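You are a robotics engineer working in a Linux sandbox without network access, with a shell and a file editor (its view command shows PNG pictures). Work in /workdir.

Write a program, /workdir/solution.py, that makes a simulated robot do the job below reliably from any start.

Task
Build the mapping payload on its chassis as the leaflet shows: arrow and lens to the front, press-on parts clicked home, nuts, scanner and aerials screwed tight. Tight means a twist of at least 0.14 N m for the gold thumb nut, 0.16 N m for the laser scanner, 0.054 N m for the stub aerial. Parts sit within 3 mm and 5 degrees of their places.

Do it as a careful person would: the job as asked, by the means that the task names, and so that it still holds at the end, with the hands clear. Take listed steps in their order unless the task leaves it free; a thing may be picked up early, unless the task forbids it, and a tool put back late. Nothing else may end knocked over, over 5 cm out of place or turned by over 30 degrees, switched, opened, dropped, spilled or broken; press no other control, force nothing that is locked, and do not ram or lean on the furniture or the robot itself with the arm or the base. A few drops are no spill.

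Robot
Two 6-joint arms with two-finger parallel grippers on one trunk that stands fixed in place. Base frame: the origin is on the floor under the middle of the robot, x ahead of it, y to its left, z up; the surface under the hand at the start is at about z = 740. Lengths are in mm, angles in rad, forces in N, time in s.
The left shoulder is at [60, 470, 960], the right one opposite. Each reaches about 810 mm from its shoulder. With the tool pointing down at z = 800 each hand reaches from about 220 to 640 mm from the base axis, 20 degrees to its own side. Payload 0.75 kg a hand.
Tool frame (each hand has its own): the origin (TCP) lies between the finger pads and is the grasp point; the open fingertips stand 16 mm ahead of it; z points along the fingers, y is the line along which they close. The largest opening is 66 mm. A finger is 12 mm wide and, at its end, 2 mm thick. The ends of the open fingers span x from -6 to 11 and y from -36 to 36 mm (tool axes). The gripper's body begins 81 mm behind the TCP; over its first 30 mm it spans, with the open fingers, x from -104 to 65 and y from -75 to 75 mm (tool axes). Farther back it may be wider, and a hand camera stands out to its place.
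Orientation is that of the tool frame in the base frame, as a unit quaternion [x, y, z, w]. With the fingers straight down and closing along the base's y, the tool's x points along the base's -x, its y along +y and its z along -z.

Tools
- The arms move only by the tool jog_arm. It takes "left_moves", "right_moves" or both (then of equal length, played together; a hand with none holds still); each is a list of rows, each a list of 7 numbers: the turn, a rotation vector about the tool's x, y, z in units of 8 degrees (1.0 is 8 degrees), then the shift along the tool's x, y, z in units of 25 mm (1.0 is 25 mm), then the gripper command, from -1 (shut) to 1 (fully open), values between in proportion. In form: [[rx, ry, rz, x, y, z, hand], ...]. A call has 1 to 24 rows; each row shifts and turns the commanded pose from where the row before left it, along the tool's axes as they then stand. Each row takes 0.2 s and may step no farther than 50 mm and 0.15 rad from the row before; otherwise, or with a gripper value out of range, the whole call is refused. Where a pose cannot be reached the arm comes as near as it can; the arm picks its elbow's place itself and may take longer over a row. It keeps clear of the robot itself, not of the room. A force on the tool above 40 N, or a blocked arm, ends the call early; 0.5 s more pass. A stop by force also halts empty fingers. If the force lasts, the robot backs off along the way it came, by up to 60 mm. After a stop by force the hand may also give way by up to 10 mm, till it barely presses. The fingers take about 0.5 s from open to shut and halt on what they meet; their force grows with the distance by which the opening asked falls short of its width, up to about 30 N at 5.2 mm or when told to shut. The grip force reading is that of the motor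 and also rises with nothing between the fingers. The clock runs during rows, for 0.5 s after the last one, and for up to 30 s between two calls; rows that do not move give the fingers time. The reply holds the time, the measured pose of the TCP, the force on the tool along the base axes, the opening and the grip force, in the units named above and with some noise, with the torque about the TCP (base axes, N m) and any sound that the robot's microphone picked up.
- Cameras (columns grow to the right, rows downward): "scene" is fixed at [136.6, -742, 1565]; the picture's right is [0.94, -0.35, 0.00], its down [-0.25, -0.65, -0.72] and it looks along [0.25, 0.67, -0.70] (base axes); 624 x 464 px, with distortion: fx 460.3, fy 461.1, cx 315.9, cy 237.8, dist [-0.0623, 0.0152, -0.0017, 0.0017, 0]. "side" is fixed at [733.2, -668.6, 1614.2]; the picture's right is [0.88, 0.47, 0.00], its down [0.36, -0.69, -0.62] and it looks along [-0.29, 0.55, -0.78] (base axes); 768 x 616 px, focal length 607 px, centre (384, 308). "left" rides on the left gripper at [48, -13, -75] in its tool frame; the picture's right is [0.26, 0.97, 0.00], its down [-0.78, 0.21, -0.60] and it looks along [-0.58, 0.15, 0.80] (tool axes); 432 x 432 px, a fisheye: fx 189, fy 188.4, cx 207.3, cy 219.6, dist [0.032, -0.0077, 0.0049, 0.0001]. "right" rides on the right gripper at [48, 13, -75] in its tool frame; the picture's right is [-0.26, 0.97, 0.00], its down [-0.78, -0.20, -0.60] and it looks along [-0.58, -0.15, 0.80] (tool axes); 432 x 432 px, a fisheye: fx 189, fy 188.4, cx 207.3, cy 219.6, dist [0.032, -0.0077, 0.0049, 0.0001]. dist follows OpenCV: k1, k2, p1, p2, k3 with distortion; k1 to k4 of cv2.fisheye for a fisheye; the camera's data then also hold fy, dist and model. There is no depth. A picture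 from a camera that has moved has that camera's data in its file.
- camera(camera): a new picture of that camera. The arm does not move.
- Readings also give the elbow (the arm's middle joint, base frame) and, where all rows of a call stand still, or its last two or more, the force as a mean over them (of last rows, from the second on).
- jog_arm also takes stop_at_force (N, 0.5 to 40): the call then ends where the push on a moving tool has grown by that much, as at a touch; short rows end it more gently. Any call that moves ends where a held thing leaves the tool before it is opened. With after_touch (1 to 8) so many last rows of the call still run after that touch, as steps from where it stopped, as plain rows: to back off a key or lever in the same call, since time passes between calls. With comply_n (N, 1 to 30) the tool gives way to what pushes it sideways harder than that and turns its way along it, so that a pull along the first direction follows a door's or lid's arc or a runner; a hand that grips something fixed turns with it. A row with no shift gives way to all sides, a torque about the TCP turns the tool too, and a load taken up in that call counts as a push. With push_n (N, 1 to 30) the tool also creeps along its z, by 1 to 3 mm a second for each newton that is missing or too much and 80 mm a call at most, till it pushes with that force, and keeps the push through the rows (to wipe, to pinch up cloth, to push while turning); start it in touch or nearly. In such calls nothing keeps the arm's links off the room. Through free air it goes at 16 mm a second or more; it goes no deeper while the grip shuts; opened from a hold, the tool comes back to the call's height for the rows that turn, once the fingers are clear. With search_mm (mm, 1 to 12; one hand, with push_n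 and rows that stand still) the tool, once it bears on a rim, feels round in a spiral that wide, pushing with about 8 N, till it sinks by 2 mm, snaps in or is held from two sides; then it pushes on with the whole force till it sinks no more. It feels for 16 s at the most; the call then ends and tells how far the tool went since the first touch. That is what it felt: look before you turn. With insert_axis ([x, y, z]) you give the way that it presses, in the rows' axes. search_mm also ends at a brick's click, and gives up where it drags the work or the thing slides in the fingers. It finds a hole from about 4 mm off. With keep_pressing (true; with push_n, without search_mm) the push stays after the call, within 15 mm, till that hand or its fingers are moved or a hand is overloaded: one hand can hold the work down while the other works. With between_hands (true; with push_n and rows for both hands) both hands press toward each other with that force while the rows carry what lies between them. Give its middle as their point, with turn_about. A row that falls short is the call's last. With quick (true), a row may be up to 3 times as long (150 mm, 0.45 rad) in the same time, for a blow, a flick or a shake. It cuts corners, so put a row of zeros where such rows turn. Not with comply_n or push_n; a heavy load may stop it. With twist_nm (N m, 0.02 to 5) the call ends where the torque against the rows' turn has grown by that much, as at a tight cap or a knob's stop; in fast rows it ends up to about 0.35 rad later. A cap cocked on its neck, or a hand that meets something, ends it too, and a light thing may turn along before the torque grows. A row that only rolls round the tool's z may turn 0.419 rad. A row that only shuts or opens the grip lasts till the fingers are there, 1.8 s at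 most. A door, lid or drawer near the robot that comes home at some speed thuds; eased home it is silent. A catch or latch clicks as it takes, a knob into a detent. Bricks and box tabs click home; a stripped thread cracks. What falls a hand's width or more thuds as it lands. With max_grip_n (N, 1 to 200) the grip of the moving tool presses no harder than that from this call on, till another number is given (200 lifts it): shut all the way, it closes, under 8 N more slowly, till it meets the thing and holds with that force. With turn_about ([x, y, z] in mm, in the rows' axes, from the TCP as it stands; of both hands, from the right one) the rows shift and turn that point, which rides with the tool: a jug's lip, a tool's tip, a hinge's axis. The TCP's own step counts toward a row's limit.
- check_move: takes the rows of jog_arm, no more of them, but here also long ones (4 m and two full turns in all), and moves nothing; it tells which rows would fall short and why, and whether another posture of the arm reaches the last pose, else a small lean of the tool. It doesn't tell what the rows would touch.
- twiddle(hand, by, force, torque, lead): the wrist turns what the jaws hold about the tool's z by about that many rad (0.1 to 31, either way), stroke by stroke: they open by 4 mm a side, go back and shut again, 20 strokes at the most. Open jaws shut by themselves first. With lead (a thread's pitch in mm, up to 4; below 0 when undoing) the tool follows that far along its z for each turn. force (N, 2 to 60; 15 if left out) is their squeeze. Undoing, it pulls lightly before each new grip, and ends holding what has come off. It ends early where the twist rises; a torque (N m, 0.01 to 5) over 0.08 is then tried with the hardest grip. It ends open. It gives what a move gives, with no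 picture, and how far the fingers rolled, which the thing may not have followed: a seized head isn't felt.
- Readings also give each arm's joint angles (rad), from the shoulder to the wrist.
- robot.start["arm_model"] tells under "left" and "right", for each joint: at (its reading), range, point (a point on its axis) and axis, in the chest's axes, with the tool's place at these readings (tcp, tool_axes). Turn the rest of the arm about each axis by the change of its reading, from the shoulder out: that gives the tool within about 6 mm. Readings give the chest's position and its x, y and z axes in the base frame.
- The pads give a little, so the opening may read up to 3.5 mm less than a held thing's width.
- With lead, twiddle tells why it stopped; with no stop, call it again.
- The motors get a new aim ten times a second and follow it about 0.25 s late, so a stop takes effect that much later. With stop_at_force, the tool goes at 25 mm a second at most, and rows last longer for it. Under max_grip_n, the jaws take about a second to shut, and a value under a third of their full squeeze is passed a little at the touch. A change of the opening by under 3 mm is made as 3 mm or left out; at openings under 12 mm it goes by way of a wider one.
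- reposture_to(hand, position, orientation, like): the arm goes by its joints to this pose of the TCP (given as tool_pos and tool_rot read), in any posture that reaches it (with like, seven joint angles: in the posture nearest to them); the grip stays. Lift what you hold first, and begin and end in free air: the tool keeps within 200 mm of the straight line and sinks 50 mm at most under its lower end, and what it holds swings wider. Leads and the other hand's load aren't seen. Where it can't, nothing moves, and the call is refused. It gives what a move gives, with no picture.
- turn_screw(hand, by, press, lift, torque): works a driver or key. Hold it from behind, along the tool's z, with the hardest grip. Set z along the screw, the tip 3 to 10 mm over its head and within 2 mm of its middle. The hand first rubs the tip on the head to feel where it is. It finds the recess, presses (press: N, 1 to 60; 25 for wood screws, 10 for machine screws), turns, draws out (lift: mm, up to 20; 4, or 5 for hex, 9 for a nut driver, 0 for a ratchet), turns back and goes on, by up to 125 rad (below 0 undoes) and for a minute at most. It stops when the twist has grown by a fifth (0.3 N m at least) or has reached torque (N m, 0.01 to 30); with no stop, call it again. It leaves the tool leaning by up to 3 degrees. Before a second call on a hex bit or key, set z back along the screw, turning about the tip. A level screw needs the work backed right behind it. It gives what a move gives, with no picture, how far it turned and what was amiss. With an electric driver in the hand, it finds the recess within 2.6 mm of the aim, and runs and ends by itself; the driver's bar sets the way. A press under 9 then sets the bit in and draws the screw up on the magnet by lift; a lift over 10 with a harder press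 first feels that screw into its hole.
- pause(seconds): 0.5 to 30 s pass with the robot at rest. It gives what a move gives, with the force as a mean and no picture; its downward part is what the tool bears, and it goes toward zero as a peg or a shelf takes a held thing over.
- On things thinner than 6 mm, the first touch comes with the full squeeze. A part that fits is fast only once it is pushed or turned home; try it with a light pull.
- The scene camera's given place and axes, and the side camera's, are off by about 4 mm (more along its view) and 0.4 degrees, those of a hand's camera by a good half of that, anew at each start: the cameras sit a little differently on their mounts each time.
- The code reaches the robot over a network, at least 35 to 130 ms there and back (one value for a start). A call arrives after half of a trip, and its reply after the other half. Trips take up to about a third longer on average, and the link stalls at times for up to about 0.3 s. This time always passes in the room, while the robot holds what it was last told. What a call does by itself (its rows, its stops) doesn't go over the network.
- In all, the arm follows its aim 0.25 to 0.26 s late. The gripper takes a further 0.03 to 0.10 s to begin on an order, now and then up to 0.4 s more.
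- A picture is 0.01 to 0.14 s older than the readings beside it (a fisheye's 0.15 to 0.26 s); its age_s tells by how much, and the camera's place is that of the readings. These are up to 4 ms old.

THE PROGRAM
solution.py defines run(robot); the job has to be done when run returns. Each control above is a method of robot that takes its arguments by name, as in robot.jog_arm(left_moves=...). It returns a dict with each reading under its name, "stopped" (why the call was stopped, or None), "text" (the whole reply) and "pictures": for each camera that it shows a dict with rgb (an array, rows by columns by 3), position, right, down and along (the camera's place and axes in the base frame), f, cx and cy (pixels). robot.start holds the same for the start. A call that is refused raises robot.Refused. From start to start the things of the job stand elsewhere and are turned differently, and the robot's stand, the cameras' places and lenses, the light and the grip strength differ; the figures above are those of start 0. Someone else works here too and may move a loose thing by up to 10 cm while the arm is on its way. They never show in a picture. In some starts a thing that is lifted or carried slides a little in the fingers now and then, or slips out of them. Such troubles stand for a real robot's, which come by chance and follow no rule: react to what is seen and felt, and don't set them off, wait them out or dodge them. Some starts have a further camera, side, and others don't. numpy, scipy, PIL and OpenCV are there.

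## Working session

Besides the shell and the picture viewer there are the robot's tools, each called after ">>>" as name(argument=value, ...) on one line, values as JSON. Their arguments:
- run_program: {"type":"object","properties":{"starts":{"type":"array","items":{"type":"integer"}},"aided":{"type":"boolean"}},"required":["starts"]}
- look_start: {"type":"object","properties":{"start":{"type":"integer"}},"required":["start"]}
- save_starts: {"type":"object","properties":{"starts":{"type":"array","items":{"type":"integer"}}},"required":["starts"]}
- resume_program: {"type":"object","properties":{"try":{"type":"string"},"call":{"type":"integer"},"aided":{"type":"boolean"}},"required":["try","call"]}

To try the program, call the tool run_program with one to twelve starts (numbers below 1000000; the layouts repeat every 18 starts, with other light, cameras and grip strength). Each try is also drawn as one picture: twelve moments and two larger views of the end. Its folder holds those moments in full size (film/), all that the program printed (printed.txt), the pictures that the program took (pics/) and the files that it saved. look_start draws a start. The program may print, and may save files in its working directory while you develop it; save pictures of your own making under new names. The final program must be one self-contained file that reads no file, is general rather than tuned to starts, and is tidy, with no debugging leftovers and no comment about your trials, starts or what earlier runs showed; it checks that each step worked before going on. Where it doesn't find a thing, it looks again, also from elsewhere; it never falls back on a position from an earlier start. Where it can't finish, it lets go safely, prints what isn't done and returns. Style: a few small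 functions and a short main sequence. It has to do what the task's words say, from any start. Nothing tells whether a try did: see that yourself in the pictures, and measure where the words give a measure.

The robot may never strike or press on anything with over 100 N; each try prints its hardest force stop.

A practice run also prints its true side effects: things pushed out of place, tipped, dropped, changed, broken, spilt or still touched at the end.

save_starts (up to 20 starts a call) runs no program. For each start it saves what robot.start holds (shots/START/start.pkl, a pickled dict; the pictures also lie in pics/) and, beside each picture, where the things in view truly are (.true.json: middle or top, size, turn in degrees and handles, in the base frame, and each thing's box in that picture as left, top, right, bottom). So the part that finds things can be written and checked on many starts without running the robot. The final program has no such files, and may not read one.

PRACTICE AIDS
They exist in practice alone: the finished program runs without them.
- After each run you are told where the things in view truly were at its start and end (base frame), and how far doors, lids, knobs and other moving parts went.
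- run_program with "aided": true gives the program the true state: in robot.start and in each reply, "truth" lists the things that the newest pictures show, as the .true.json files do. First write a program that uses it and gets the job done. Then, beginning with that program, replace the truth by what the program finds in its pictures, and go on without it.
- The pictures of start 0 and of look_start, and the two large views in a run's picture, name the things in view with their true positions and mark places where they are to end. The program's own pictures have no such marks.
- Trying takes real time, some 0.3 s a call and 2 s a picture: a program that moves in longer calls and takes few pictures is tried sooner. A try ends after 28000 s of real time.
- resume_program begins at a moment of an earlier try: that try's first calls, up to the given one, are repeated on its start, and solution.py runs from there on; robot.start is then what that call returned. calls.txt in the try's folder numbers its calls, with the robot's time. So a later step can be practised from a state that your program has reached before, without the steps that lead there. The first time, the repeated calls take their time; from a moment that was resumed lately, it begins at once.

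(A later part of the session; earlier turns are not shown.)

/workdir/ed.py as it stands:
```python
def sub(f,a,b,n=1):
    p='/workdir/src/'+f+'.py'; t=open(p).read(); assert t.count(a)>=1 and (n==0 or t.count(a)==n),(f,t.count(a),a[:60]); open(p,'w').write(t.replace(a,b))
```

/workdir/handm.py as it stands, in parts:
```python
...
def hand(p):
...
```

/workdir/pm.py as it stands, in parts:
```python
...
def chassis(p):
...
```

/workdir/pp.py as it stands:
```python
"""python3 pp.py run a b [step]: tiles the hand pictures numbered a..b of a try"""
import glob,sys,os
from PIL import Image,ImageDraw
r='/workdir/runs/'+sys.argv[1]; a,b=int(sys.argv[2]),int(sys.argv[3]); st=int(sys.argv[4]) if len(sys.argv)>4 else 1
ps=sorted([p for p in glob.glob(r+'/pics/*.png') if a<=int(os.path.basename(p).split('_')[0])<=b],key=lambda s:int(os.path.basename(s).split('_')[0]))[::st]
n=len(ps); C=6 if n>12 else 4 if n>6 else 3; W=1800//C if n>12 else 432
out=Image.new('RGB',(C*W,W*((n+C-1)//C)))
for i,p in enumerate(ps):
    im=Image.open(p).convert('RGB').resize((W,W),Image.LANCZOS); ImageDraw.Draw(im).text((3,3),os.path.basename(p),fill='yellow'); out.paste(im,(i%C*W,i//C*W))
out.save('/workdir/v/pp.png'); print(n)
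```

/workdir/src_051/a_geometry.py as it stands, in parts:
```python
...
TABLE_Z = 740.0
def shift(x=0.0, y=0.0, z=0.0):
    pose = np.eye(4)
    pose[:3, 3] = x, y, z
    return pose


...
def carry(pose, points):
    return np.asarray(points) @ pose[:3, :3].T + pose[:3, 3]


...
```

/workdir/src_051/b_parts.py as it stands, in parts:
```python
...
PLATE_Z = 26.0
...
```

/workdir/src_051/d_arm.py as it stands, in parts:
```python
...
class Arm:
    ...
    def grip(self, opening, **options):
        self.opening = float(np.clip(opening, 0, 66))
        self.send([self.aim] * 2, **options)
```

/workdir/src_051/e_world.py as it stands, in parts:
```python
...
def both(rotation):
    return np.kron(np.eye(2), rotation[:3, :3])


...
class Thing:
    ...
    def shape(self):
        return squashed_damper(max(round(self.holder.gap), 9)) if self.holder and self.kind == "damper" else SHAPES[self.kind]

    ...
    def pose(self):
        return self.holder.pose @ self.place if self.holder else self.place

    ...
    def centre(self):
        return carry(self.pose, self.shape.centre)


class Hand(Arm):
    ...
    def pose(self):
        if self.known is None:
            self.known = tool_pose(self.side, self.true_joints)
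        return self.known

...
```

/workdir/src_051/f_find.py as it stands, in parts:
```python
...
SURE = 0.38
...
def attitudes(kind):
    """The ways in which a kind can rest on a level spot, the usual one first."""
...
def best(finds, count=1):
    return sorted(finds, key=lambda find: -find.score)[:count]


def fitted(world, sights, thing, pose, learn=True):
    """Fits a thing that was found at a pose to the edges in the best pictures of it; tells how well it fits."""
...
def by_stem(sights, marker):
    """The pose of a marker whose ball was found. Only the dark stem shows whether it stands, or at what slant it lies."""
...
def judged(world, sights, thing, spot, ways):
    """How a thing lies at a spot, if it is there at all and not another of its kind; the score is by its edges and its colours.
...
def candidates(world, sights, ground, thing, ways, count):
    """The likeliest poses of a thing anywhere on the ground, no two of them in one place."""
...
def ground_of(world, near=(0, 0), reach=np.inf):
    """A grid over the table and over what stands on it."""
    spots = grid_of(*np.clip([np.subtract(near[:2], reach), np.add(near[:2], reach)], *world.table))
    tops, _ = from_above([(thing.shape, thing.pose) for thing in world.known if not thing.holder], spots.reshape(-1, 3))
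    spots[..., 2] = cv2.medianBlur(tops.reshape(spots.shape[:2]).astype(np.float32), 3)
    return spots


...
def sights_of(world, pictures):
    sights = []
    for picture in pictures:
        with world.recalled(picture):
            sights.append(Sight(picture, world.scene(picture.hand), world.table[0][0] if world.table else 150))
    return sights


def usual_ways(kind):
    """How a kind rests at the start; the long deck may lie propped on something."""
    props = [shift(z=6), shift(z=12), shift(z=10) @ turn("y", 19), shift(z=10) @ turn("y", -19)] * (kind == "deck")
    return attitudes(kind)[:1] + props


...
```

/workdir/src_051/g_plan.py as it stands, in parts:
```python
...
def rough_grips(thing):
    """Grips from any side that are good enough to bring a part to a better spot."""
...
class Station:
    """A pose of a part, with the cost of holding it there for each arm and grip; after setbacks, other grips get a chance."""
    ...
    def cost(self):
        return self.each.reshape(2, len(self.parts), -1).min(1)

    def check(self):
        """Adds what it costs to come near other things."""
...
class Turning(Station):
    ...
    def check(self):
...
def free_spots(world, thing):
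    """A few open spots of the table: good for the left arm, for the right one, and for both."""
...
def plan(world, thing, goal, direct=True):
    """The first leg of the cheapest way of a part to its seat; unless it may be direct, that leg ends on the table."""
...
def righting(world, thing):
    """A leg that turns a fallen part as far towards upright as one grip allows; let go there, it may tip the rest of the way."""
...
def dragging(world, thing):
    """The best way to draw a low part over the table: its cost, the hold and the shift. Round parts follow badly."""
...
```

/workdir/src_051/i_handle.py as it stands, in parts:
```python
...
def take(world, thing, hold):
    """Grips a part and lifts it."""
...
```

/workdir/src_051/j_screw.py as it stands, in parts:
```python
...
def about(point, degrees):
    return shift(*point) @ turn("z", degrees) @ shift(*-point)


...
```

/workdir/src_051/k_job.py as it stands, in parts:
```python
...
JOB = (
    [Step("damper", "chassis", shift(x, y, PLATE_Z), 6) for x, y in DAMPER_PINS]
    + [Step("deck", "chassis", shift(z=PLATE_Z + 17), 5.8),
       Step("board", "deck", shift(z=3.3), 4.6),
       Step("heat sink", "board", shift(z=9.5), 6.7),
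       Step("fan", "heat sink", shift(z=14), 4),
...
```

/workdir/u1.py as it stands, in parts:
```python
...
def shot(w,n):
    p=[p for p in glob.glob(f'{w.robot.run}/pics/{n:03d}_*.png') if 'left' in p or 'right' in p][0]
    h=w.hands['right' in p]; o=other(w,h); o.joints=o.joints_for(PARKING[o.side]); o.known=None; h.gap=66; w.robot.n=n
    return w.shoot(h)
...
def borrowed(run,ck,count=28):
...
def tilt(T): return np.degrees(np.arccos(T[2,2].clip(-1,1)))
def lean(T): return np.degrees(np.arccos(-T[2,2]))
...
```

```bash
cd /workdir && grep -n "PLATE_Z =\|TABLE_Z =\|LYING\|ASLANT\|SYMMETRY =\|AERIAL_STUDS =\|POSTS =" -A1 src/a_geometry.py src/b_parts.py | head -40; grep -n '"rack"\|"cradle"\|"aerial"\|"marker"' -A3 src/b_parts.py | head -60; ls runs | tail -30; ls runs/044_start96 | head -40; cat sv2.py
```

```text
src/a_geometry.py:18:TABLE_Z = 740.0
src/a_geometry.py-19-
--
src/b_parts.py:13:PLATE_Z = 26.0
src/b_parts.py-14-DAMPER_PINS = [(x, y) for y in (96, -96) for x in (19, -19)]
src/b_parts.py:15:POSTS = [(-56, 112, 36), (-56, -112, 64)]
src/b_parts.py:16:AERIAL_STUDS = [(58, 62), (58, -62)]
src/b_parts.py-17-DECK_STUDS = (56, -56)
--
src/b_parts.py:106:SYMMETRY = {"damper": 0, "nut": 0, "scanner": 0, "marker": 0, "aerial": 0, "fan": 90, "board": 180, "heat sink": 180, "bridge": 180,
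src/b_parts.py-107-            "rack": 180, "cradle": 180}
--
src/b_parts.py:110:LYING = {
src/b_parts.py-111-    "damper": shift(-8, 0, 8) @ turn("y", 90),
--
src/b_parts.py:117:ASLANT = {"bridge": [shift(z=51.2) @ turn("y", 159)]}
src/b_parts.py-118-
83:    "leaflet": leaflet_shape(), "rack": Shape(box(32, 195, (0, 8), WOOD)),
84:    "cradle": Shape(box(42, 130, (0, 4), WOOD), [box(66, (y - 5, y + 5), (0, 12), WOOD) for y in (70, -70)]),
85-    "chassis": chassis_shape(), "deck": deck_shape(), "board": board_shape(), "heat sink": sink_shape(),
86-    "camera": camera_shape(), "motion sensor": sensor_shape(), "bridge": bridge_shape(),
87-    "damper": Shape(rod(13.4, (0, 3.2), BLUE), ball(16, 8, BLUE), rod(13.4, (12.7, 16), BLUE), rod(6.5, (16, 21.2), BLUE, count=12),
--
93:    "marker": Shape(ball(18, 12, PEARL), rod(9, (0, 4.5), BLACK)),
94-    "drive": Shape(box(11, 33.6, (0, 43.7), RED), mark(oblong((21.3, 36.7), 27.5), 5.5, WHITE).at(turn("y", -90))),
95:    "aerial": Shape(rod(13.5, (0, 9.2), GOLD, count=12), lathe([(6.65, 9.2), (6.65, 38.6), (5.2, 41)], BLACK, count=12),
96-                    lathe([(5.2, 41), (4.15, 75.4), (2.6, 77)], BLACK, count=12)),
97-}
98-
--
106:SYMMETRY = {"damper": 0, "nut": 0, "scanner": 0, "marker": 0, "aerial": 0, "fan": 90, "board": 180, "heat sink": 180, "bridge": 180,
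107:            "rack": 180, "cradle": 180}
108-
109-# Parts that come lying on their side: their pose over a spot of the table.
110-LYING = {
049_start318
049_start319
049_start321
050_start107
050_start311
050_start95
051_start400
051_start401
051_start402
051_start403
051_start404
051_start405
051_start406
051_start407
051_start408
051_start409
051_start410
051_start411
052_start412
052_start413
052_start414
052_start415
052_start416
052_start417
052_start418
052_start419
052_start420
052_start421
052_start422
052_start423
calls.txt
ck_end.pkl
ck_step0.pkl
ck_step1.pkl
ck_step10.pkl
ck_step11.pkl
ck_step12.pkl
ck_step13.pkl
ck_step14.pkl
ck_step15.pkl
ck_step16.pkl
ck_step17.pkl
ck_step18.pkl
ck_step2.pkl
ck_step3.pkl
ck_step4.pkl
ck_step5.pkl
ck_step6.pkl
ck_step7.pkl
ck_step8.pkl
ck_step9.pkl
film
film.png
log.pkl
notes.txt
pics
printed.txt
solution.py
from dev import *
from t3 import truth_of
from sv import ortho, raw_pose
class R: pass
def surveyed(run):
    run=sorted(glob.glob('/workdir/runs/%s'%run))[0]; log=readlog(run); cams={r['n']:r['reply']['pictures'] for r in log if r['what']=='camera'}
    if os.path.exists(run+'/ck_survey.pkl'):
        w,ex=load(R(),run+'/ck_survey.pkl'); lst=ex['pics']
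    else:
        w,ex=load(R(),run+'/ck_step0.pkl'); n0=pickle.load(open(run+'/log.pkl','rb')) and [r['n'] for r in log if r['what']=='note' and r['text'].startswith('found')][0]
        w.things=[w.chassis]; w.doubt=w.doubt[:54,:54].copy(); w.table=None; lst=[]
        for h in w.hands:
            for n in [n for n in cams if n<=n0 and h.side in cams[n]][-7:]:
                j=solve(h.side,Picture(cams[n][h.side]).pose@inverse(MOUNT[h.side]))
                lst.append((h.side,[(j,66) if x is h else (x.joints_for(PARKING[x.side]),66) for x in w.hands],n))
    pics=[]
    for side,moment,n in lst:
        h=[h for h in w.hands if h.side==side][0]; p=Picture(cams[n][side]); p.hand=h; p.moment=moment; p.shot=n; j=moment[w.hands.index(h)][0]
        p.tool=tool_pose(side,j+h.error(j)-h.errors[STRAY]); p.pose=p.tool@nudged(MOUNT[side],h.errors[CAMERA]); pics.append(p)
        with w.recalled(p): p.balance(w.scene(h))
    return w,pics
MARK={11:[(324,-157),(634,-204)],13:[(623,-80),(370,-558)],16:[(281,-182),(399,-30)],17:[(418,-33),(308,-368)],0:[(316,-276),(369,-225)],1:[(297,-103),(626,-228)],2:[(330,-86),(318,-495)],3:[(462,-185),(477,45)],4:[(360,-155),(288,-203)],6:[(476,-443),(601,-79)],7:[(264,-170),(336,-352)],12:[(662,-156),(645,-76)],14:[(443,-230),(437,-186)],15:[(572,-120),(576,-409)],5:[(568,29),(564,-318)],10:[(698,-331),(610,-390)],8:[(600,20),(276,-32)],9:[(384,32),(303,-114)]}
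def judge(w,truth):
    out=[]
    for x in w.things:
        c=[T for k,T in truth if k==x.kind]; sh=x.shape; bad='LOST' if x.lost else ''
        if c:
            T=min(c,key=lambda T:norm(carry(T,sh.centre)-x.centre)); d=x.centre-carry(T,sh.centre); yaw=wrapped(np.degrees(difference(T,x.pose)[5]),SYMMETRY.get(x.kind,360) or (360 if x.kind=='damper' else 1))
            if norm(d)>14 or abs(wrapped(yaw,180))>12: bad+='!!%s%.0f'%(d.round().astype(int),yaw)
        if x.kind=='leaflet': bad+=str(x.pose[:2,3].round().astype(int))+'%.0f'%heading(x.pose[:3,0])
        if bad: out.append(x.kind[:4]+' '+bad)
    return '; '.join(out)
def drawn(w,pics):
    im,_=ortho(w,pics,step=1.8); px=lambda P:np.c_[(680-P[:,1])/1.8,(880-P[:,0])/1.8].astype(np.int32)
    for x in w.known:
        h=cv2.convexHull(px(carry(x.pose,x.shape.points))); cv2.polylines(im,[h],True,(0,0,255)); cv2.putText(im,x.kind[:3],tuple(int(v) for v in h[0,0]),0,.35,(255,0,0))
    return im
if __name__=='__main__':
  for run in sys.argv[1:]:
    w,pics=surveyed(run); t0=time.time(); s=int(run.split('start')[1]); truth=[truth_pose(t) for t in truth_of(s%18)]
    truth+=[('rack',w.chassis.pose@shift(17,-273)),('cradle',w.chassis.pose@shift(97,283)),('aerial',w.chassis.pose@shift(17,-349,8))]
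    truth+=[('marker',shift(*m,740)) for m in MARK[s%18]]
    take_stock(w,pics)
    print(s,'L%d'%(s%18),'%.0fs'%(time.time()-t0),judge(w,truth),flush=True); cv2.imwrite('v/s%s.png'%s,drawn(w,pics))
```

```bash
cd /workdir && cat runs/052_start420/printed.txt | head -40; echo; cat runs/052_start414/printed.txt | head -30; for r in runs/051_* runs/052_*; do echo $r $(grep -c Setback $r/printed.txt); grep Setback $r/printed.txt | sort | uniq -c | sort -rn | head -5; done
```

```text
Setback: the marker lies askew in the fingers.
Setback: there is no way to grip the marker.
Setback: there is no way to grip the marker.
Setback: there is no way to grip the marker.
Setback: there is no way to grip the marker.
Setback: there is no way to grip the marker.
Setback: there is no way to grip the marker.
Setback: there is no way to grip the marker.
Setback: there is no way to grip the marker.
Setback: there is no way to grip the marker.
Setback: there is no way to grip the marker.
Setback: there is no way to grip the marker.
Setback: there is no way to grip the marker.
Setback: there is no way to grip the marker.
Setback: there is no way to grip the marker.
Setback: there is no way to grip the marker.
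Setback: there is no way to grip the marker.
Setback: there is no way to grip the marker.
Setback: there is no way to grip the marker.
Setback: there is no way to grip the marker.
Setback: there is no way to grip the marker.
Setback: there is no way to grip the marker.
Setback: there is no way to grip the marker.
Setback: there is no way to grip the marker.
Setback: there is no way to grip the marker.
Setback: there is no way to grip the marker.
Not built in: marker, aerial, aerial.

Setback: the aerial has left its thread.
Setback: there is no way to grip the aerial.
Setback: the aerial is not where it was.
Setback: the aerial is not where it was.
Setback: the aerial slipped out of the fingers.
Setback: there is no way to grip the aerial.
Setback: the aerial is not where it was.
Setback: the fingers missed the aerial.
Setback: the fingers missed the aerial.
Setback: the left arm was held up.
Setback: the aerial is not where it was.
Setback: the fingers missed the aerial.
Setback: the fingers missed the aerial.
Setback: the left arm was held up.
Setback: the aerial is not where it was.
Setback: the aerial slipped out of the fingers.
Setback: the fingers do not get round the aerial.
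Setback: the fingers do not get round the aerial.
Setback: the left arm was held up.
Setback: the aerial is not where it was.
Setback: the left arm was held up.
Setback: there is no way to grip the aerial.
Setback: the aerial did not stay as it was put.
Setback: there is no way to grip the aerial.
Setback: the left arm was held up.
Setback: there is no way to grip the aerial.
Not built in: aerial.
runs/051_start400 1
      1 Setback: the damper lies askew in the fingers.
runs/051_start401 0
runs/051_start402 0
runs/051_start403 2
      1 Setback: the left arm was held up.
      1 Setback: the damper is not yet home.
runs/051_start404 0
runs/051_start405 7
      2 Setback: the bridge slipped out of the fingers.
      1 Setback: the marker does not click.
      1 Setback: the left arm was held up.
      1 Setback: the damper is not on its seat.
      1 Setback: the camera lies askew in the fingers.
runs/051_start406 3
      2 Setback: the heat sink does not go in.
      1 Setback: the marker does not click.
runs/051_start407 7
      2 Setback: the bridge is not where it was.
      1 Setback: the heat sink slipped out of the fingers.
      1 Setback: the heat sink did not stay as it was put.
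      1 Setback: the damper lies askew in the fingers.
      1 Setback: the bridge slipped out of the fingers.
runs/051_start408 3
      2 Setback: the fingers do not get round the aerial.
      1 Setback: the marker does not click.
runs/051_start409 0
runs/051_start410 3
      1 Setback: the marker does not click.
      1 Setback: the damper lies askew in the fingers.
      1 Setback: the board is not where it was.
runs/051_start411 0
runs/052_start412 1
      1 Setback: the heat sink is not where it was.
runs/052_start413 1
      1 Setback: the damper is not where it was.
runs/052_start414 26
      6 Setback: the aerial is not where it was.
      5 Setback: there is no way to grip the aerial.
      5 Setback: the left arm was held up.
      4 Setback: the fingers missed the aerial.
      2 Setback: the fingers do not get round the aerial.
runs/052_start415 1
      1 Setback: the damper is not where it was.
runs/052_start416 3
      1 Setback: the marker does not click.
      1 Setback: the fingers do not get round the aerial.
      1 Setback: the damper is not where it was.
runs/052_start417 1
      1 Setback: the left arm was held up.
runs/052_start418 1
      1 Setback: the damper lies askew in the fingers.
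runs/052_start419 1
      1 Setback: the damper is not where it was.
runs/052_start420 26
     25 Setback: there is no way to grip the marker.
      1 Setback: the marker lies askew in the fingers.
runs/052_start421 1
      1 Setback: the nut slipped out of the fingers.
runs/052_start422 0
runs/052_start423 2
      1 Setback: the scanner slipped out of the fingers.
      1 Setback: the marker does not click.
```

```bash
cd /workdir && cat > fx1.py <<'EOF'
from ed import sub
sub('f_find','''SURE = 0.38
''','''SURE = 0.38
SURER = {"marker": 0.62, "aerial": 0.5}  # Plain white and plain black have many look-alikes.
''')
sub('f_find','''    peaks = (scores == cv2.dilate(scores, np.ones((int(size) + 3,) * 2))) & (scores > (-0.97 if kind in MIRRORING else -0.5))
''','''    peaks = (scores == cv2.dilate(scores, np.ones((int(size) + 3,) * 2))) & (scores > (-0.97 if kind in MIRRORING else -0.5))
    peaks &= may_rest(kind, ground[..., 2])
''')
sub('f_find','''def suspects(sights''','''def may_rest(kind, height):
    """Whether a kind can lie on ground of some height; what rolls does not stay on top of the payload."""
    return height < (TABLE_Z + PLATE_Z + 15 if kind in ROLLING else np.inf)


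def suspects(sights''')
sub('f_find','''MIRRORING = (''','''ROLLING = ("marker", "aerial")
MIRRORING = (''')
sub('f_find','''    for find in best([judged(world, sights, thing, spot, ways) for spot in spots], len(spots)):''',
'''    for find in best([judged(world, sights, thing, spot, ways) for spot in spots if may_rest(thing.kind, spot[2])], len(spots)):''')
sub('h_skills','''(0.62 if thing.kind == "marker" else SURE)''','''SURER.get(thing.kind, SURE)''')
sub('h_skills','''    """Looks for a lost part round where it was last seen, and then all over the table."""
    last = np.r_[np.clip(thing.centre[:2], *world.table), TABLE_Z]
''','''    """Looks for a lost part round where it was last seen, and then all over the table; a tall one also as it looks when fallen."""
    last, ways = np.r_[np.clip(thing.centre[:2], *world.table), TABLE_Z], usual_ways(thing.kind) + attitudes(thing.kind)[1:]
    orders = [ways[first:] + ways[:first] for first in range(1 + (thing.kind == "aerial"))]
''')
sub('h_skills','''        sights, ways = sights_of(world, pictures), usual_ways(thing.kind) + attitudes(thing.kind)[1:]
        for find in candidates(world, sights, ground_of(world, last, reach), thing, ways, 1)[:2] if sights else ():
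''','''        sights, ground = sights_of(world, pictures), ground_of(world, last, reach)
        for find in best([find for order in orders if sights for find in candidates(world, sights, ground, thing, order, 1)], 2):
''')
sub('g_plan','''    """A few open spots of the table: good for the left arm, for the right one, and for both."""
    spots = np.array(list(itertools.product(range(240, 601, 20), range(-440, 441, 20))), float)
''','''    """A few open spots of the table: good for the left arm, for the right one, and for both. What rolls is kept off the robot."""
    spots = np.array(list(itertools.product(range(300 if thing.kind in ROLLING else 240, 601, 20), range(-440, 441, 20))), float)
''')
EOF
python3 fx1.py && cat dev.py | head -30 && cat > u3.py <<'EOF'
from u1 import *
w=borrowed('runs/052_start414','runs/049_start306/ck_step17.pkl')
a=[t for t in w.things if t.kind=='aerial']; x=max(a,key=lambda t:t.centre[1]); x.lost=True
ways=usual_ways('aerial')+attitudes('aerial')[1:]; orders=[ways[k:]+ways[:k] for k in range(2)]
print([[tilt(T).round() for T in o] for o in orders])
for ns in ([1519,1522],[1525,1528,1531],[1534,1537]):
    sights=sights_of(w,[shot(w,n) for n in ns]); g=ground_of(w,np.array([563,62,740.]),160); t=time.time()
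    for f in best([f for o in orders for f in candidates(w,sights,g,x,o,1)],4): print(ns,'   ',round(f.score,2),carry(f.pose,x.shape.centre),tilt(f.pose).round(),round(time.time()-t,1))
for kind in ('marker','aerial'):
    x=[t for t in w.things if t.kind==kind][0]; print(kind,[s.tolist() for s in free_spots(w,x)[0]])
EOF
python3 u3.py
```

```text
"""Loads the source parts into one namespace for offline work."""
import os,glob,pickle,json,sys,time
os.environ['OMP_NUM_THREADS']=os.environ['OPENBLAS_NUM_THREADS']='1'
for _f in sorted(glob.glob('/workdir/src/[a-y]_*.py')): exec(compile(open(_f).read(),_f,'exec'))
np.set_printoptions(precision=2,suppress=True,linewidth=200)
from plot import grid,panel
def overlay(pic,items,T,half,n=400,raw=False,label=''):
    """items: list of (points in base, colour)"""
    eye=pic.pose[:3,3]; z=np.array(T,float)-eye; d=norm(z); z/=d; x=np.cross(z,UP)
    if norm(x)<.2: x=-pic.pose[:3,0]-z*(z@-pic.pose[:3,0])
    x=unit(x); y=np.cross(z,x); f=n/2/half*d
    g=(np.stack(np.meshgrid(np.arange(n),np.arange(n)),-1)-n/2+.5)/f
    uv=pic.project(eye+100*(z+g[...,:1]*x+g[...,1:]*y)).astype(np.float32)
    im=cv2.remap(pic.rgb,uv,None,cv2.INTER_CUBIC); im=(255*np.clip(im/255,0,1)**.75).astype(np.uint8)[...,::-1].copy()
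    for P,col in items:
        if not len(P): continue
        q=(np.asarray(P)-eye)@np.c_[x,y,z]; q=q[q[:,2]>1]; u=q[:,:2]/q[:,2:]*f+n/2-.5
        for a in u[np.abs(u).max(1)<5000]: cv2.circle(im,(int(round(a[0]*16)),int(round(a[1]*16))),12,col,-1,cv2.LINE_AA,4)
    cv2.putText(im,str(label),(3,14),0,.45,(0,255,255)); return im
def raw(pic,items=(),k=2,label=''):
    im=cv2.resize((255*np.clip(pic.rgb/255,0,1)**.75).astype(np.uint8)[...,::-1].copy(),None,fx=k,fy=k,interpolation=cv2.INTER_CUBIC)
    for P,col in items:
        if len(P):
            for a in (pic.project(np.asarray(P))+.5)*k-.5: cv2.circle(im,(int(round(a[0]*16)),int(round(a[1]*16))),12,col,-1,cv2.LINE_AA,4)
    cv2.putText(im,str(label),(3,14),0,.45,(0,255,255)); return im
exec(compile(open('/workdir/harness.py').read(),'harness.py','exec'))
def readlog(run):
    run=run if os.path.exists(run) else sorted(glob.glob('/workdir/runs/%s*'%run))[0]
    out=[]; f=open(run+'/log.pkl','rb')
    while True:
0.60 0.60 0.64 0.60 0.54 0.61 0.60 0.59 0.66 0.76 0.58 0.61 0.58 0.53 0.60 0.63 0.61 0.63 0.63 0.62 0.58 0.60 0.69 0.69 0.60 0.63 0.60 0.56 
[[np.float64(0.0), np.float64(90.0), np.float64(180.0)], [np.float64(90.0), np.float64(180.0), np.float64(0.0)]]
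[1519, 1522]     0.9 [635.   159.06 746.42] 90.0 3.9
[1519, 1522]     0.48 [524.06 107.03 772.39] 90.0 3.9
[1519, 1522]     0.4 [523.67 107.7  772.39] 90.0 3.9
[1525, 1528, 1531]     0.89 [635.   159.06 746.42] 90.0 4.8
[1534, 1537]     0.89 [635.   159.06 746.42] 90.0 3.4
[1534, 1537]     0.46 [472.24  58.06 772.22] 90.0 3.4
[1534, 1537]     0.44 [471.28  89.43 772.28] 90.0 3.4
[1534, 1537]     0.43 [471.39  44.82 772.18] 90.0 3.4
marker [[300.0, 0.0], [300.0, -60.0], [300.0, 60.0], [460.0, 260.0], [500.0, 440.0], [300.0, 120.0], [300.0, -120.0], [400.0, -240.0], [320.0, -180.0]]
aerial [[300.0, 0.0], [300.0, -60.0], [300.0, 60.0], [460.0, 260.0], [500.0, 440.0], [300.0, 120.0], [300.0, -120.0], [400.0, -240.0], [320.0, -180.0]]
```

```bash
cd /workdir && python3 ends.py 052 && python3 pp.py 052_start420 1255 1290 && ls v | head -5
```

```text
9
e4.png
e5.png
e6.png
ends.png
leaflet.png
```

View /workdir/v/ends.png

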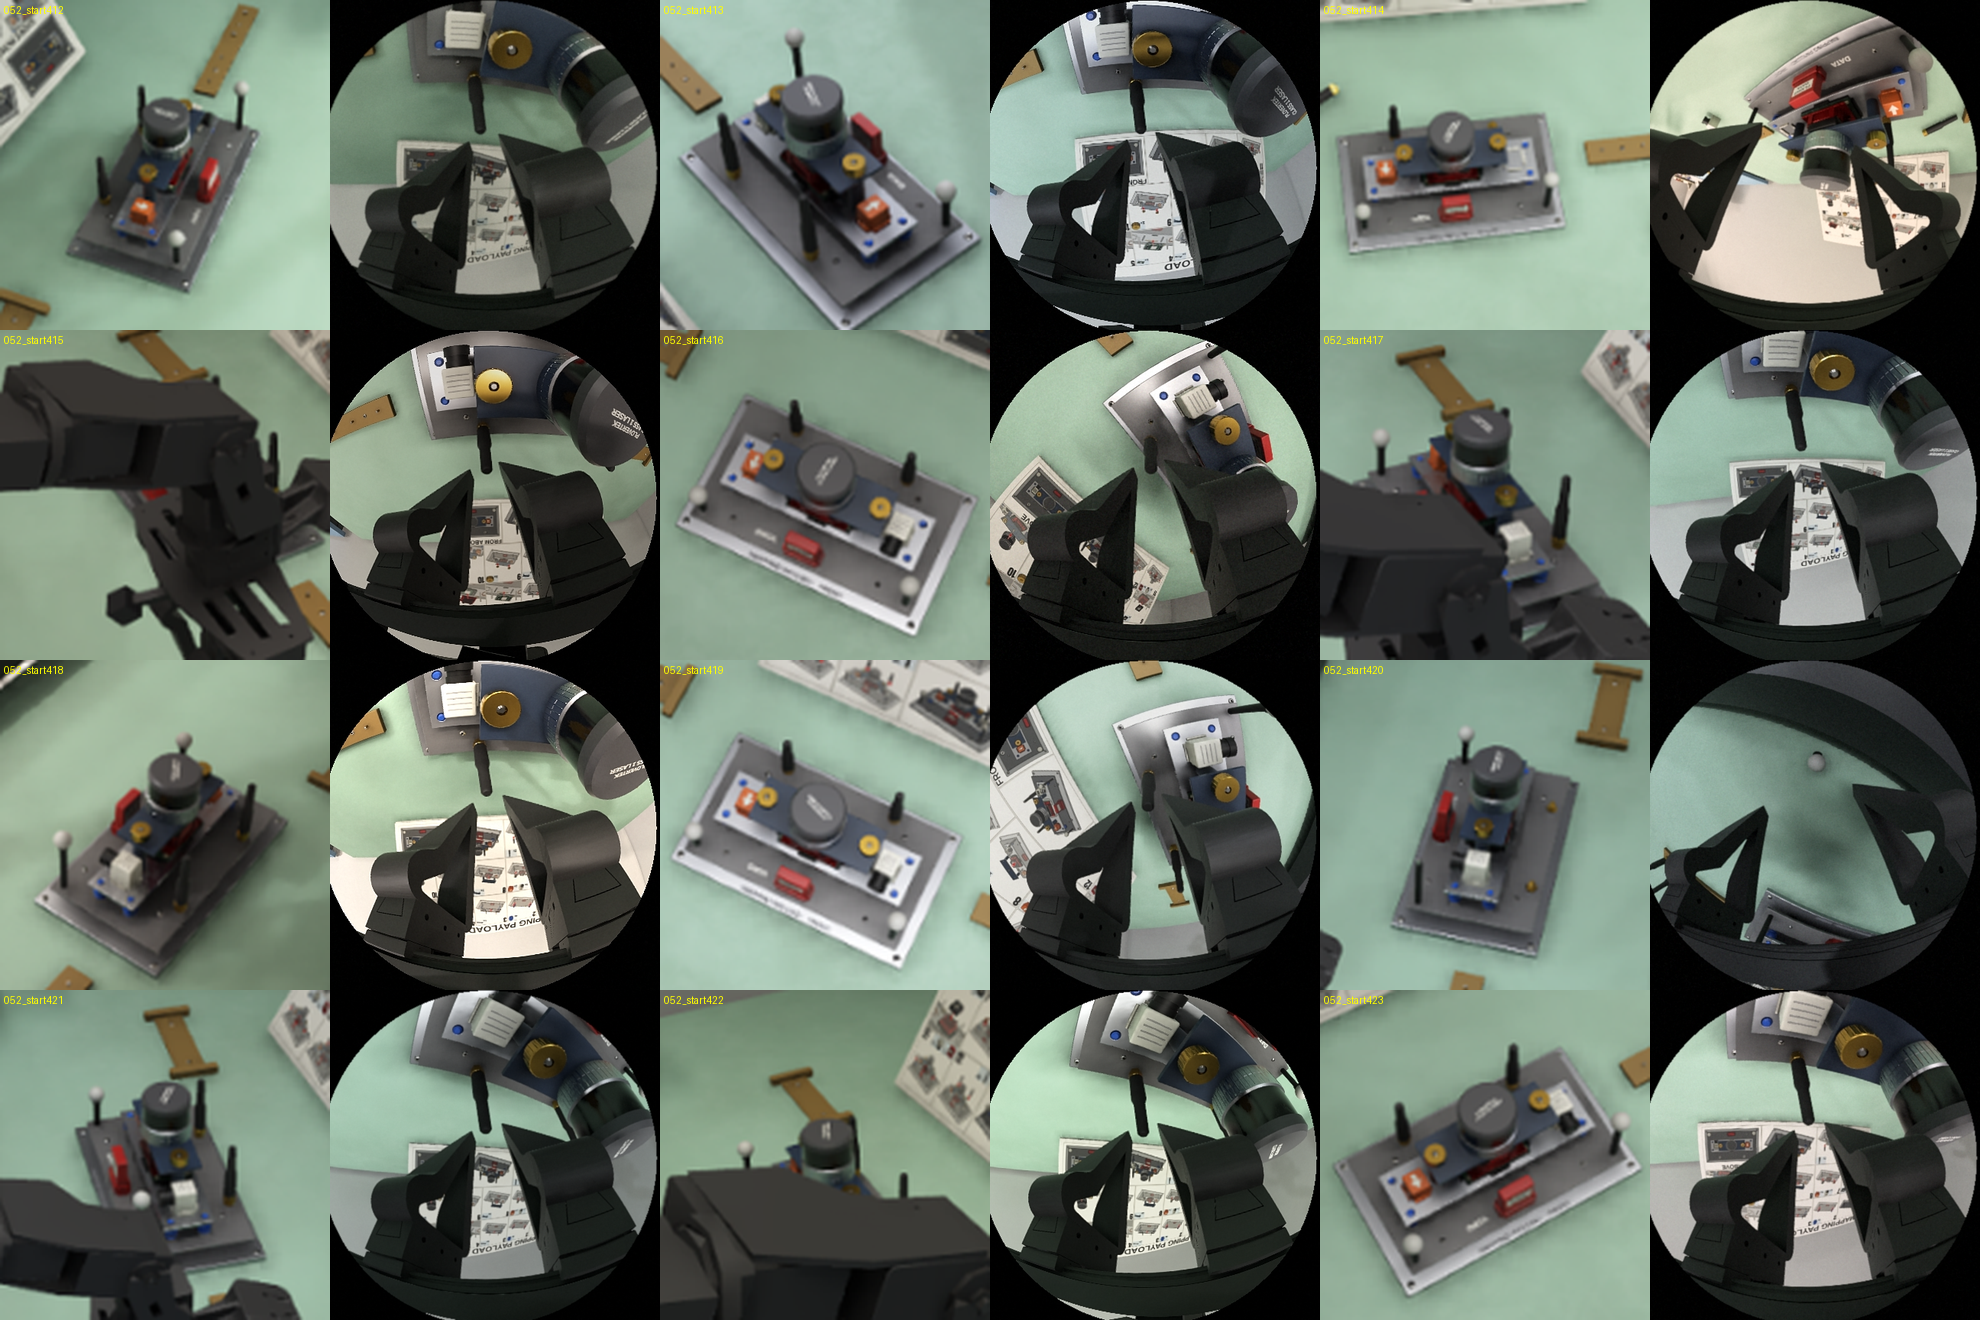

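View /workdir/v/pp.png

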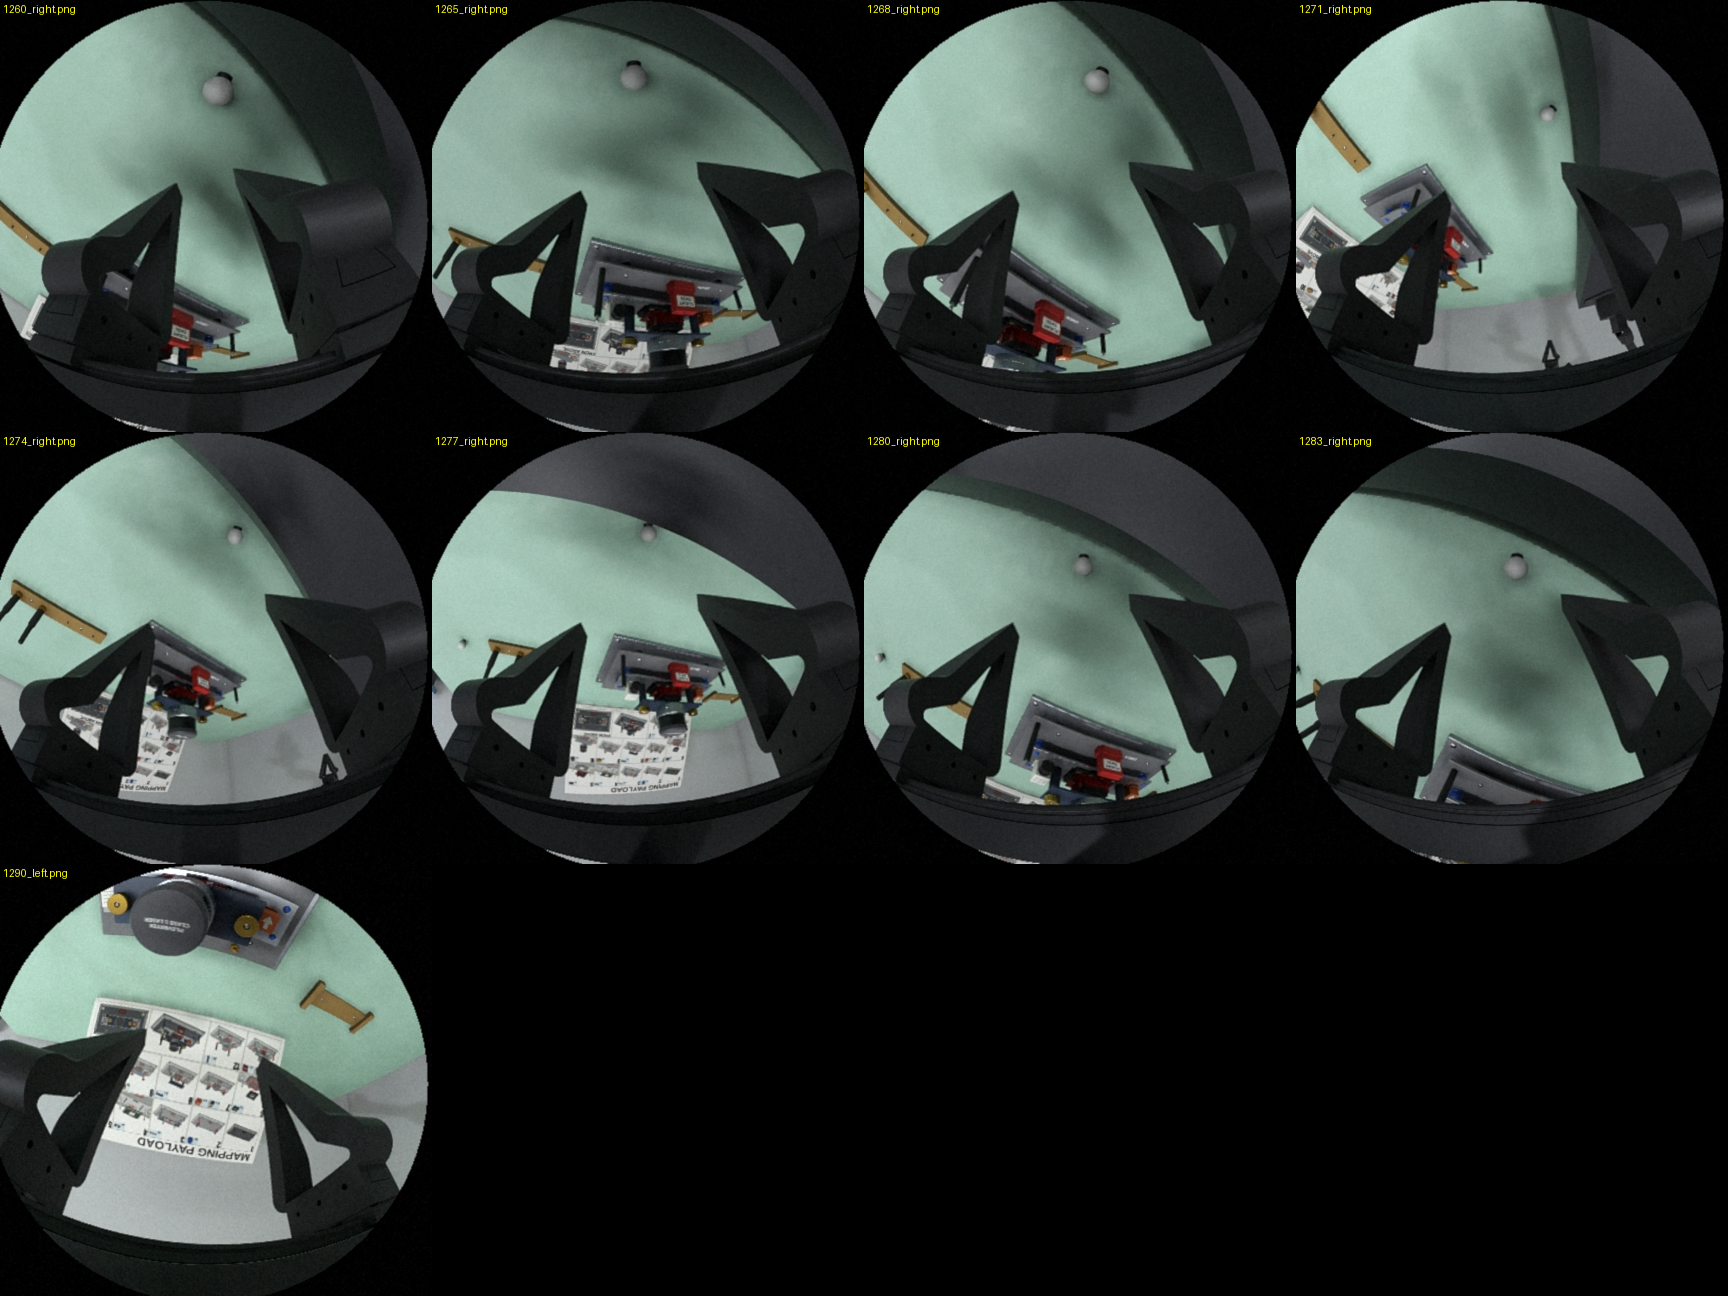

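```bash
cd /workdir && cat > u4.py <<'EOF'
from u1 import *
w=borrowed('runs/052_start420','runs/044_start96/ck_step15.pkl')
m=[t for t in w.things if t.kind=='marker']; x=m[0]
for t in m: t.lost=True
sights=sights_of(w,[shot(w,n) for n in (1280,1283)])
f=candidates(w,sights,ground_of(w,np.array([210,-130,740.]),100),x,attitudes('marker'),1)[0]; fitted(w,sights,x,f.pose); fitted(w,sights,x,by_stem(sights,x))
print(f.score,x.centre,x.pose[:3,2],w.table)
goal=Station(w,x,w.chassis.pose@JOB[16].seat,8).check(); P=x.pose.copy()
def show(leg): return 'none' if not np.isfinite(leg.cost) else '%.1f %s lean %.0f>%.0f tilt>%.0f at %s'%(leg.cost,leg.take.hand.side,lean(leg.take.part@leg.take.grip.pose),lean(leg.put.part@leg.put.grip.pose),tilt(leg.put.part),leg.put.part[:3,3])
for dx in (0,15,30,50):
  for yaw in (0,90,180):
    x.place=shift(dx)@about(carry(P,x.shape.centre),yaw)@P; t=time.time()
    print(dx,yaw,'start',Station(w,x,x.pose,9,rough_grips(x)).check().cost.min().round(1),'| right',show(righting(w,x)),'| plan',show(plan(w,x,goal)),'| drag',dragging(w,x)[::2],round(time.time()-t))
EOF
python3 u4.py
```

```text
0.64 0.62 0.65 0.63 0.55 0.62 0.62 0.63 0.59 0.00 0.62 0.61 0.63 0.62 0.65 0.66 0.61 0.63 0.64 0.62 0.58 0.64 0.62 0.00 0.63 0.63 0.63 0.60 
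0.6081922719929906 [ 199.64 -151.9   750.54] [-0. -0.  1.] ((np.float64(198.0), np.float64(-600.0)), (np.float64(858.0), np.float64(600.0)))
0 0 start inf | right none | plan none | drag (inf, None) 0
0 90 start inf | right none | plan none | drag (inf, None) 0
0 180 start inf | right none | plan none | drag (inf, None) 0
15 0 start 0.3 | right 0.5 right lean 20>20 tilt>0 at [ 300. -120.  740.] | plan 0.6 right lean 25>25 tilt>0 at [ 395.63 -115.89  829.75] | drag (np.float64(31.126514501662225), array([30.  , 51.96,  0.  ])) 2
15 90 start 0.3 | right 0.5 right lean 20>20 tilt>0 at [ 300. -120.  740.] | plan 0.6 right lean 25>25 tilt>0 at [ 395.63 -115.89  829.75] | drag (np.float64(31.126459959156165), array([30.  , 51.96,  0.  ])) 2
15 180 start 0.3 | right 0.5 right lean 20>20 tilt>0 at [ 300. -120.  740.] | plan 0.6 right lean 25>25 tilt>0 at [ 395.63 -115.89  829.75] | drag (np.float64(31.12650436814322), array([30.  , 51.96,  0.  ])) 2
30 0 start 0.2 | right 0.3 right lean 10>10 tilt>0 at [ 520. -440.  740.] | plan 0.3 right lean 10>10 tilt>0 at [ 395.63 -115.89  829.75] | drag (np.float64(31.249945488162858), array([30.  , 51.96,  0.  ])) 2
30 90 start 0.2 | right 0.3 right lean 10>10 tilt>0 at [ 520. -440.  740.] | plan 0.3 right lean 10>10 tilt>0 at [ 395.63 -115.89  829.75] | drag (np.float64(31.24993569475335), array([30.  , 51.96,  0.  ])) 2
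30 180 start 0.2 | right 0.3 right lean 10>10 tilt>0 at [ 520. -440.  740.] | plan 0.3 right lean 10>10 tilt>0 at [ 395.63 -115.89  829.75] | drag (np.float64(31.24989931907666), array([30.  , 51.96,  0.  ])) 2
50 0 start 0.1 | right 0.2 right lean 10>10 tilt>0 at [ 520. -440.  740.] | plan 0.2 right lean 10>10 tilt>0 at [ 395.63 -115.89  829.75] | drag (np.float64(30.607740721650625), array([30.  , 51.96,  0.  ])) 3
50 90 start 0.1 | right 0.2 right lean 10>10 tilt>0 at [ 520. -440.  740.] | plan 0.2 right lean 10>10 tilt>0 at [ 395.63 -115.89  829.75] | drag (np.float64(30.60774691928771), array([30.  , 51.96,  0.  ])) 3
50 180 start 0.1 | right 0.2 right lean 10>10 tilt>0 at [ 520. -440.  740.] | plan 0.2 right lean 10>10 tilt>0 at [ 395.63 -115.89  829.75] | drag (np.float64(30.60782603907449), array([30.  , 51.96,  0.  ])) 3
```

```bash
cd /workdir && cat > u5.py <<'EOF'
from u1 import *
w=borrowed('runs/052_start420','runs/044_start96/ck_step15.pkl')
ims=[]
for n in (1260,1265,1268,1271,1280,1283):
    p=shot(w,n); print(n,p.pose[:3,3])
    items=[]
    for x,c in ((160,(255,0,0)),(180,(0,0,255)),(195,(0,255,255))):
        items.append((np.c_[np.full(60,x),np.linspace(-300,0,60),np.full(60,740.)],c))
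    items.append((np.c_[np.full(60,180),np.linspace(-300,0,60),np.full(60,840.)],(255,0,255)))
    ims.append(raw(p,items,1.5,n))
cv2.imwrite('v/pp.png',np.vstack([np.hstack(ims[:3]),np.hstack(ims[3:])]))
EOF
python3 u5.py; grep -n "def off_table" -A12 src/*.py
```

```text
0.64 0.62 0.65 0.63 0.55 0.62 0.62 0.63 0.59 0.00 0.62 0.61 0.63 0.62 0.65 0.66 0.61 0.63 0.64 0.62 0.58 0.64 0.62 0.00 0.63 0.63 0.63 0.60 
1260 [ 207.29 -153.99  876.36]
1265 [ 201.92 -151.28  894.99]
1268 [ 229.16 -143.08  900.56]
1271 [ 237.28 -243.84  965.84]
1280 [ 209.6  -144.81  947.03]
1283 [ 227.17 -130.13  898.44]
src/b_parts.py:120:def off_table(edge):
src/b_parts.py-121-    """The robot's own stand, and the floor that shows between it and the near edge of the table."""
src/b_parts.py-122-    return Shape(box((-200, 186), 1400, (700, 836), ANYTHING), box((-200, edge), 1400, (700, TABLE_Z), ANYTHING)), np.eye(4)
src/b_parts.py-123-
src/b_parts.py-124-
src/b_parts.py-125-# The hand, in its tool frame.
src/b_parts.py-126-TIP, PAD = np.array([4.0, 0.0, 16.0]), np.array([4.0, 0.0, 11.0])
src/b_parts.py-127-MOUNT = {side: shift(47.65, 12.6 * sign, -74.65) for side, sign in (("left", -1), ("right", 1))}
src/b_parts.py-128-MOUNT["left"][:3, :3] = Rotation.from_matrix([[0.2562, -0.7755, -0.577], [0.9666, 0.2055, 0.153], [0, -0.597, 0.8023]]).as_matrix()
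src/b_parts.py-129-MOUNT["right"][:3, :3] = MOUNT["left"][:3, :3] * [[-1, 1, 1], [1, -1, -1], [-1, 1, 1]]
src/b_parts.py-130-
src/b_parts.py-131-
src/b_parts.py-132-def finger_piece(outline, y):
```

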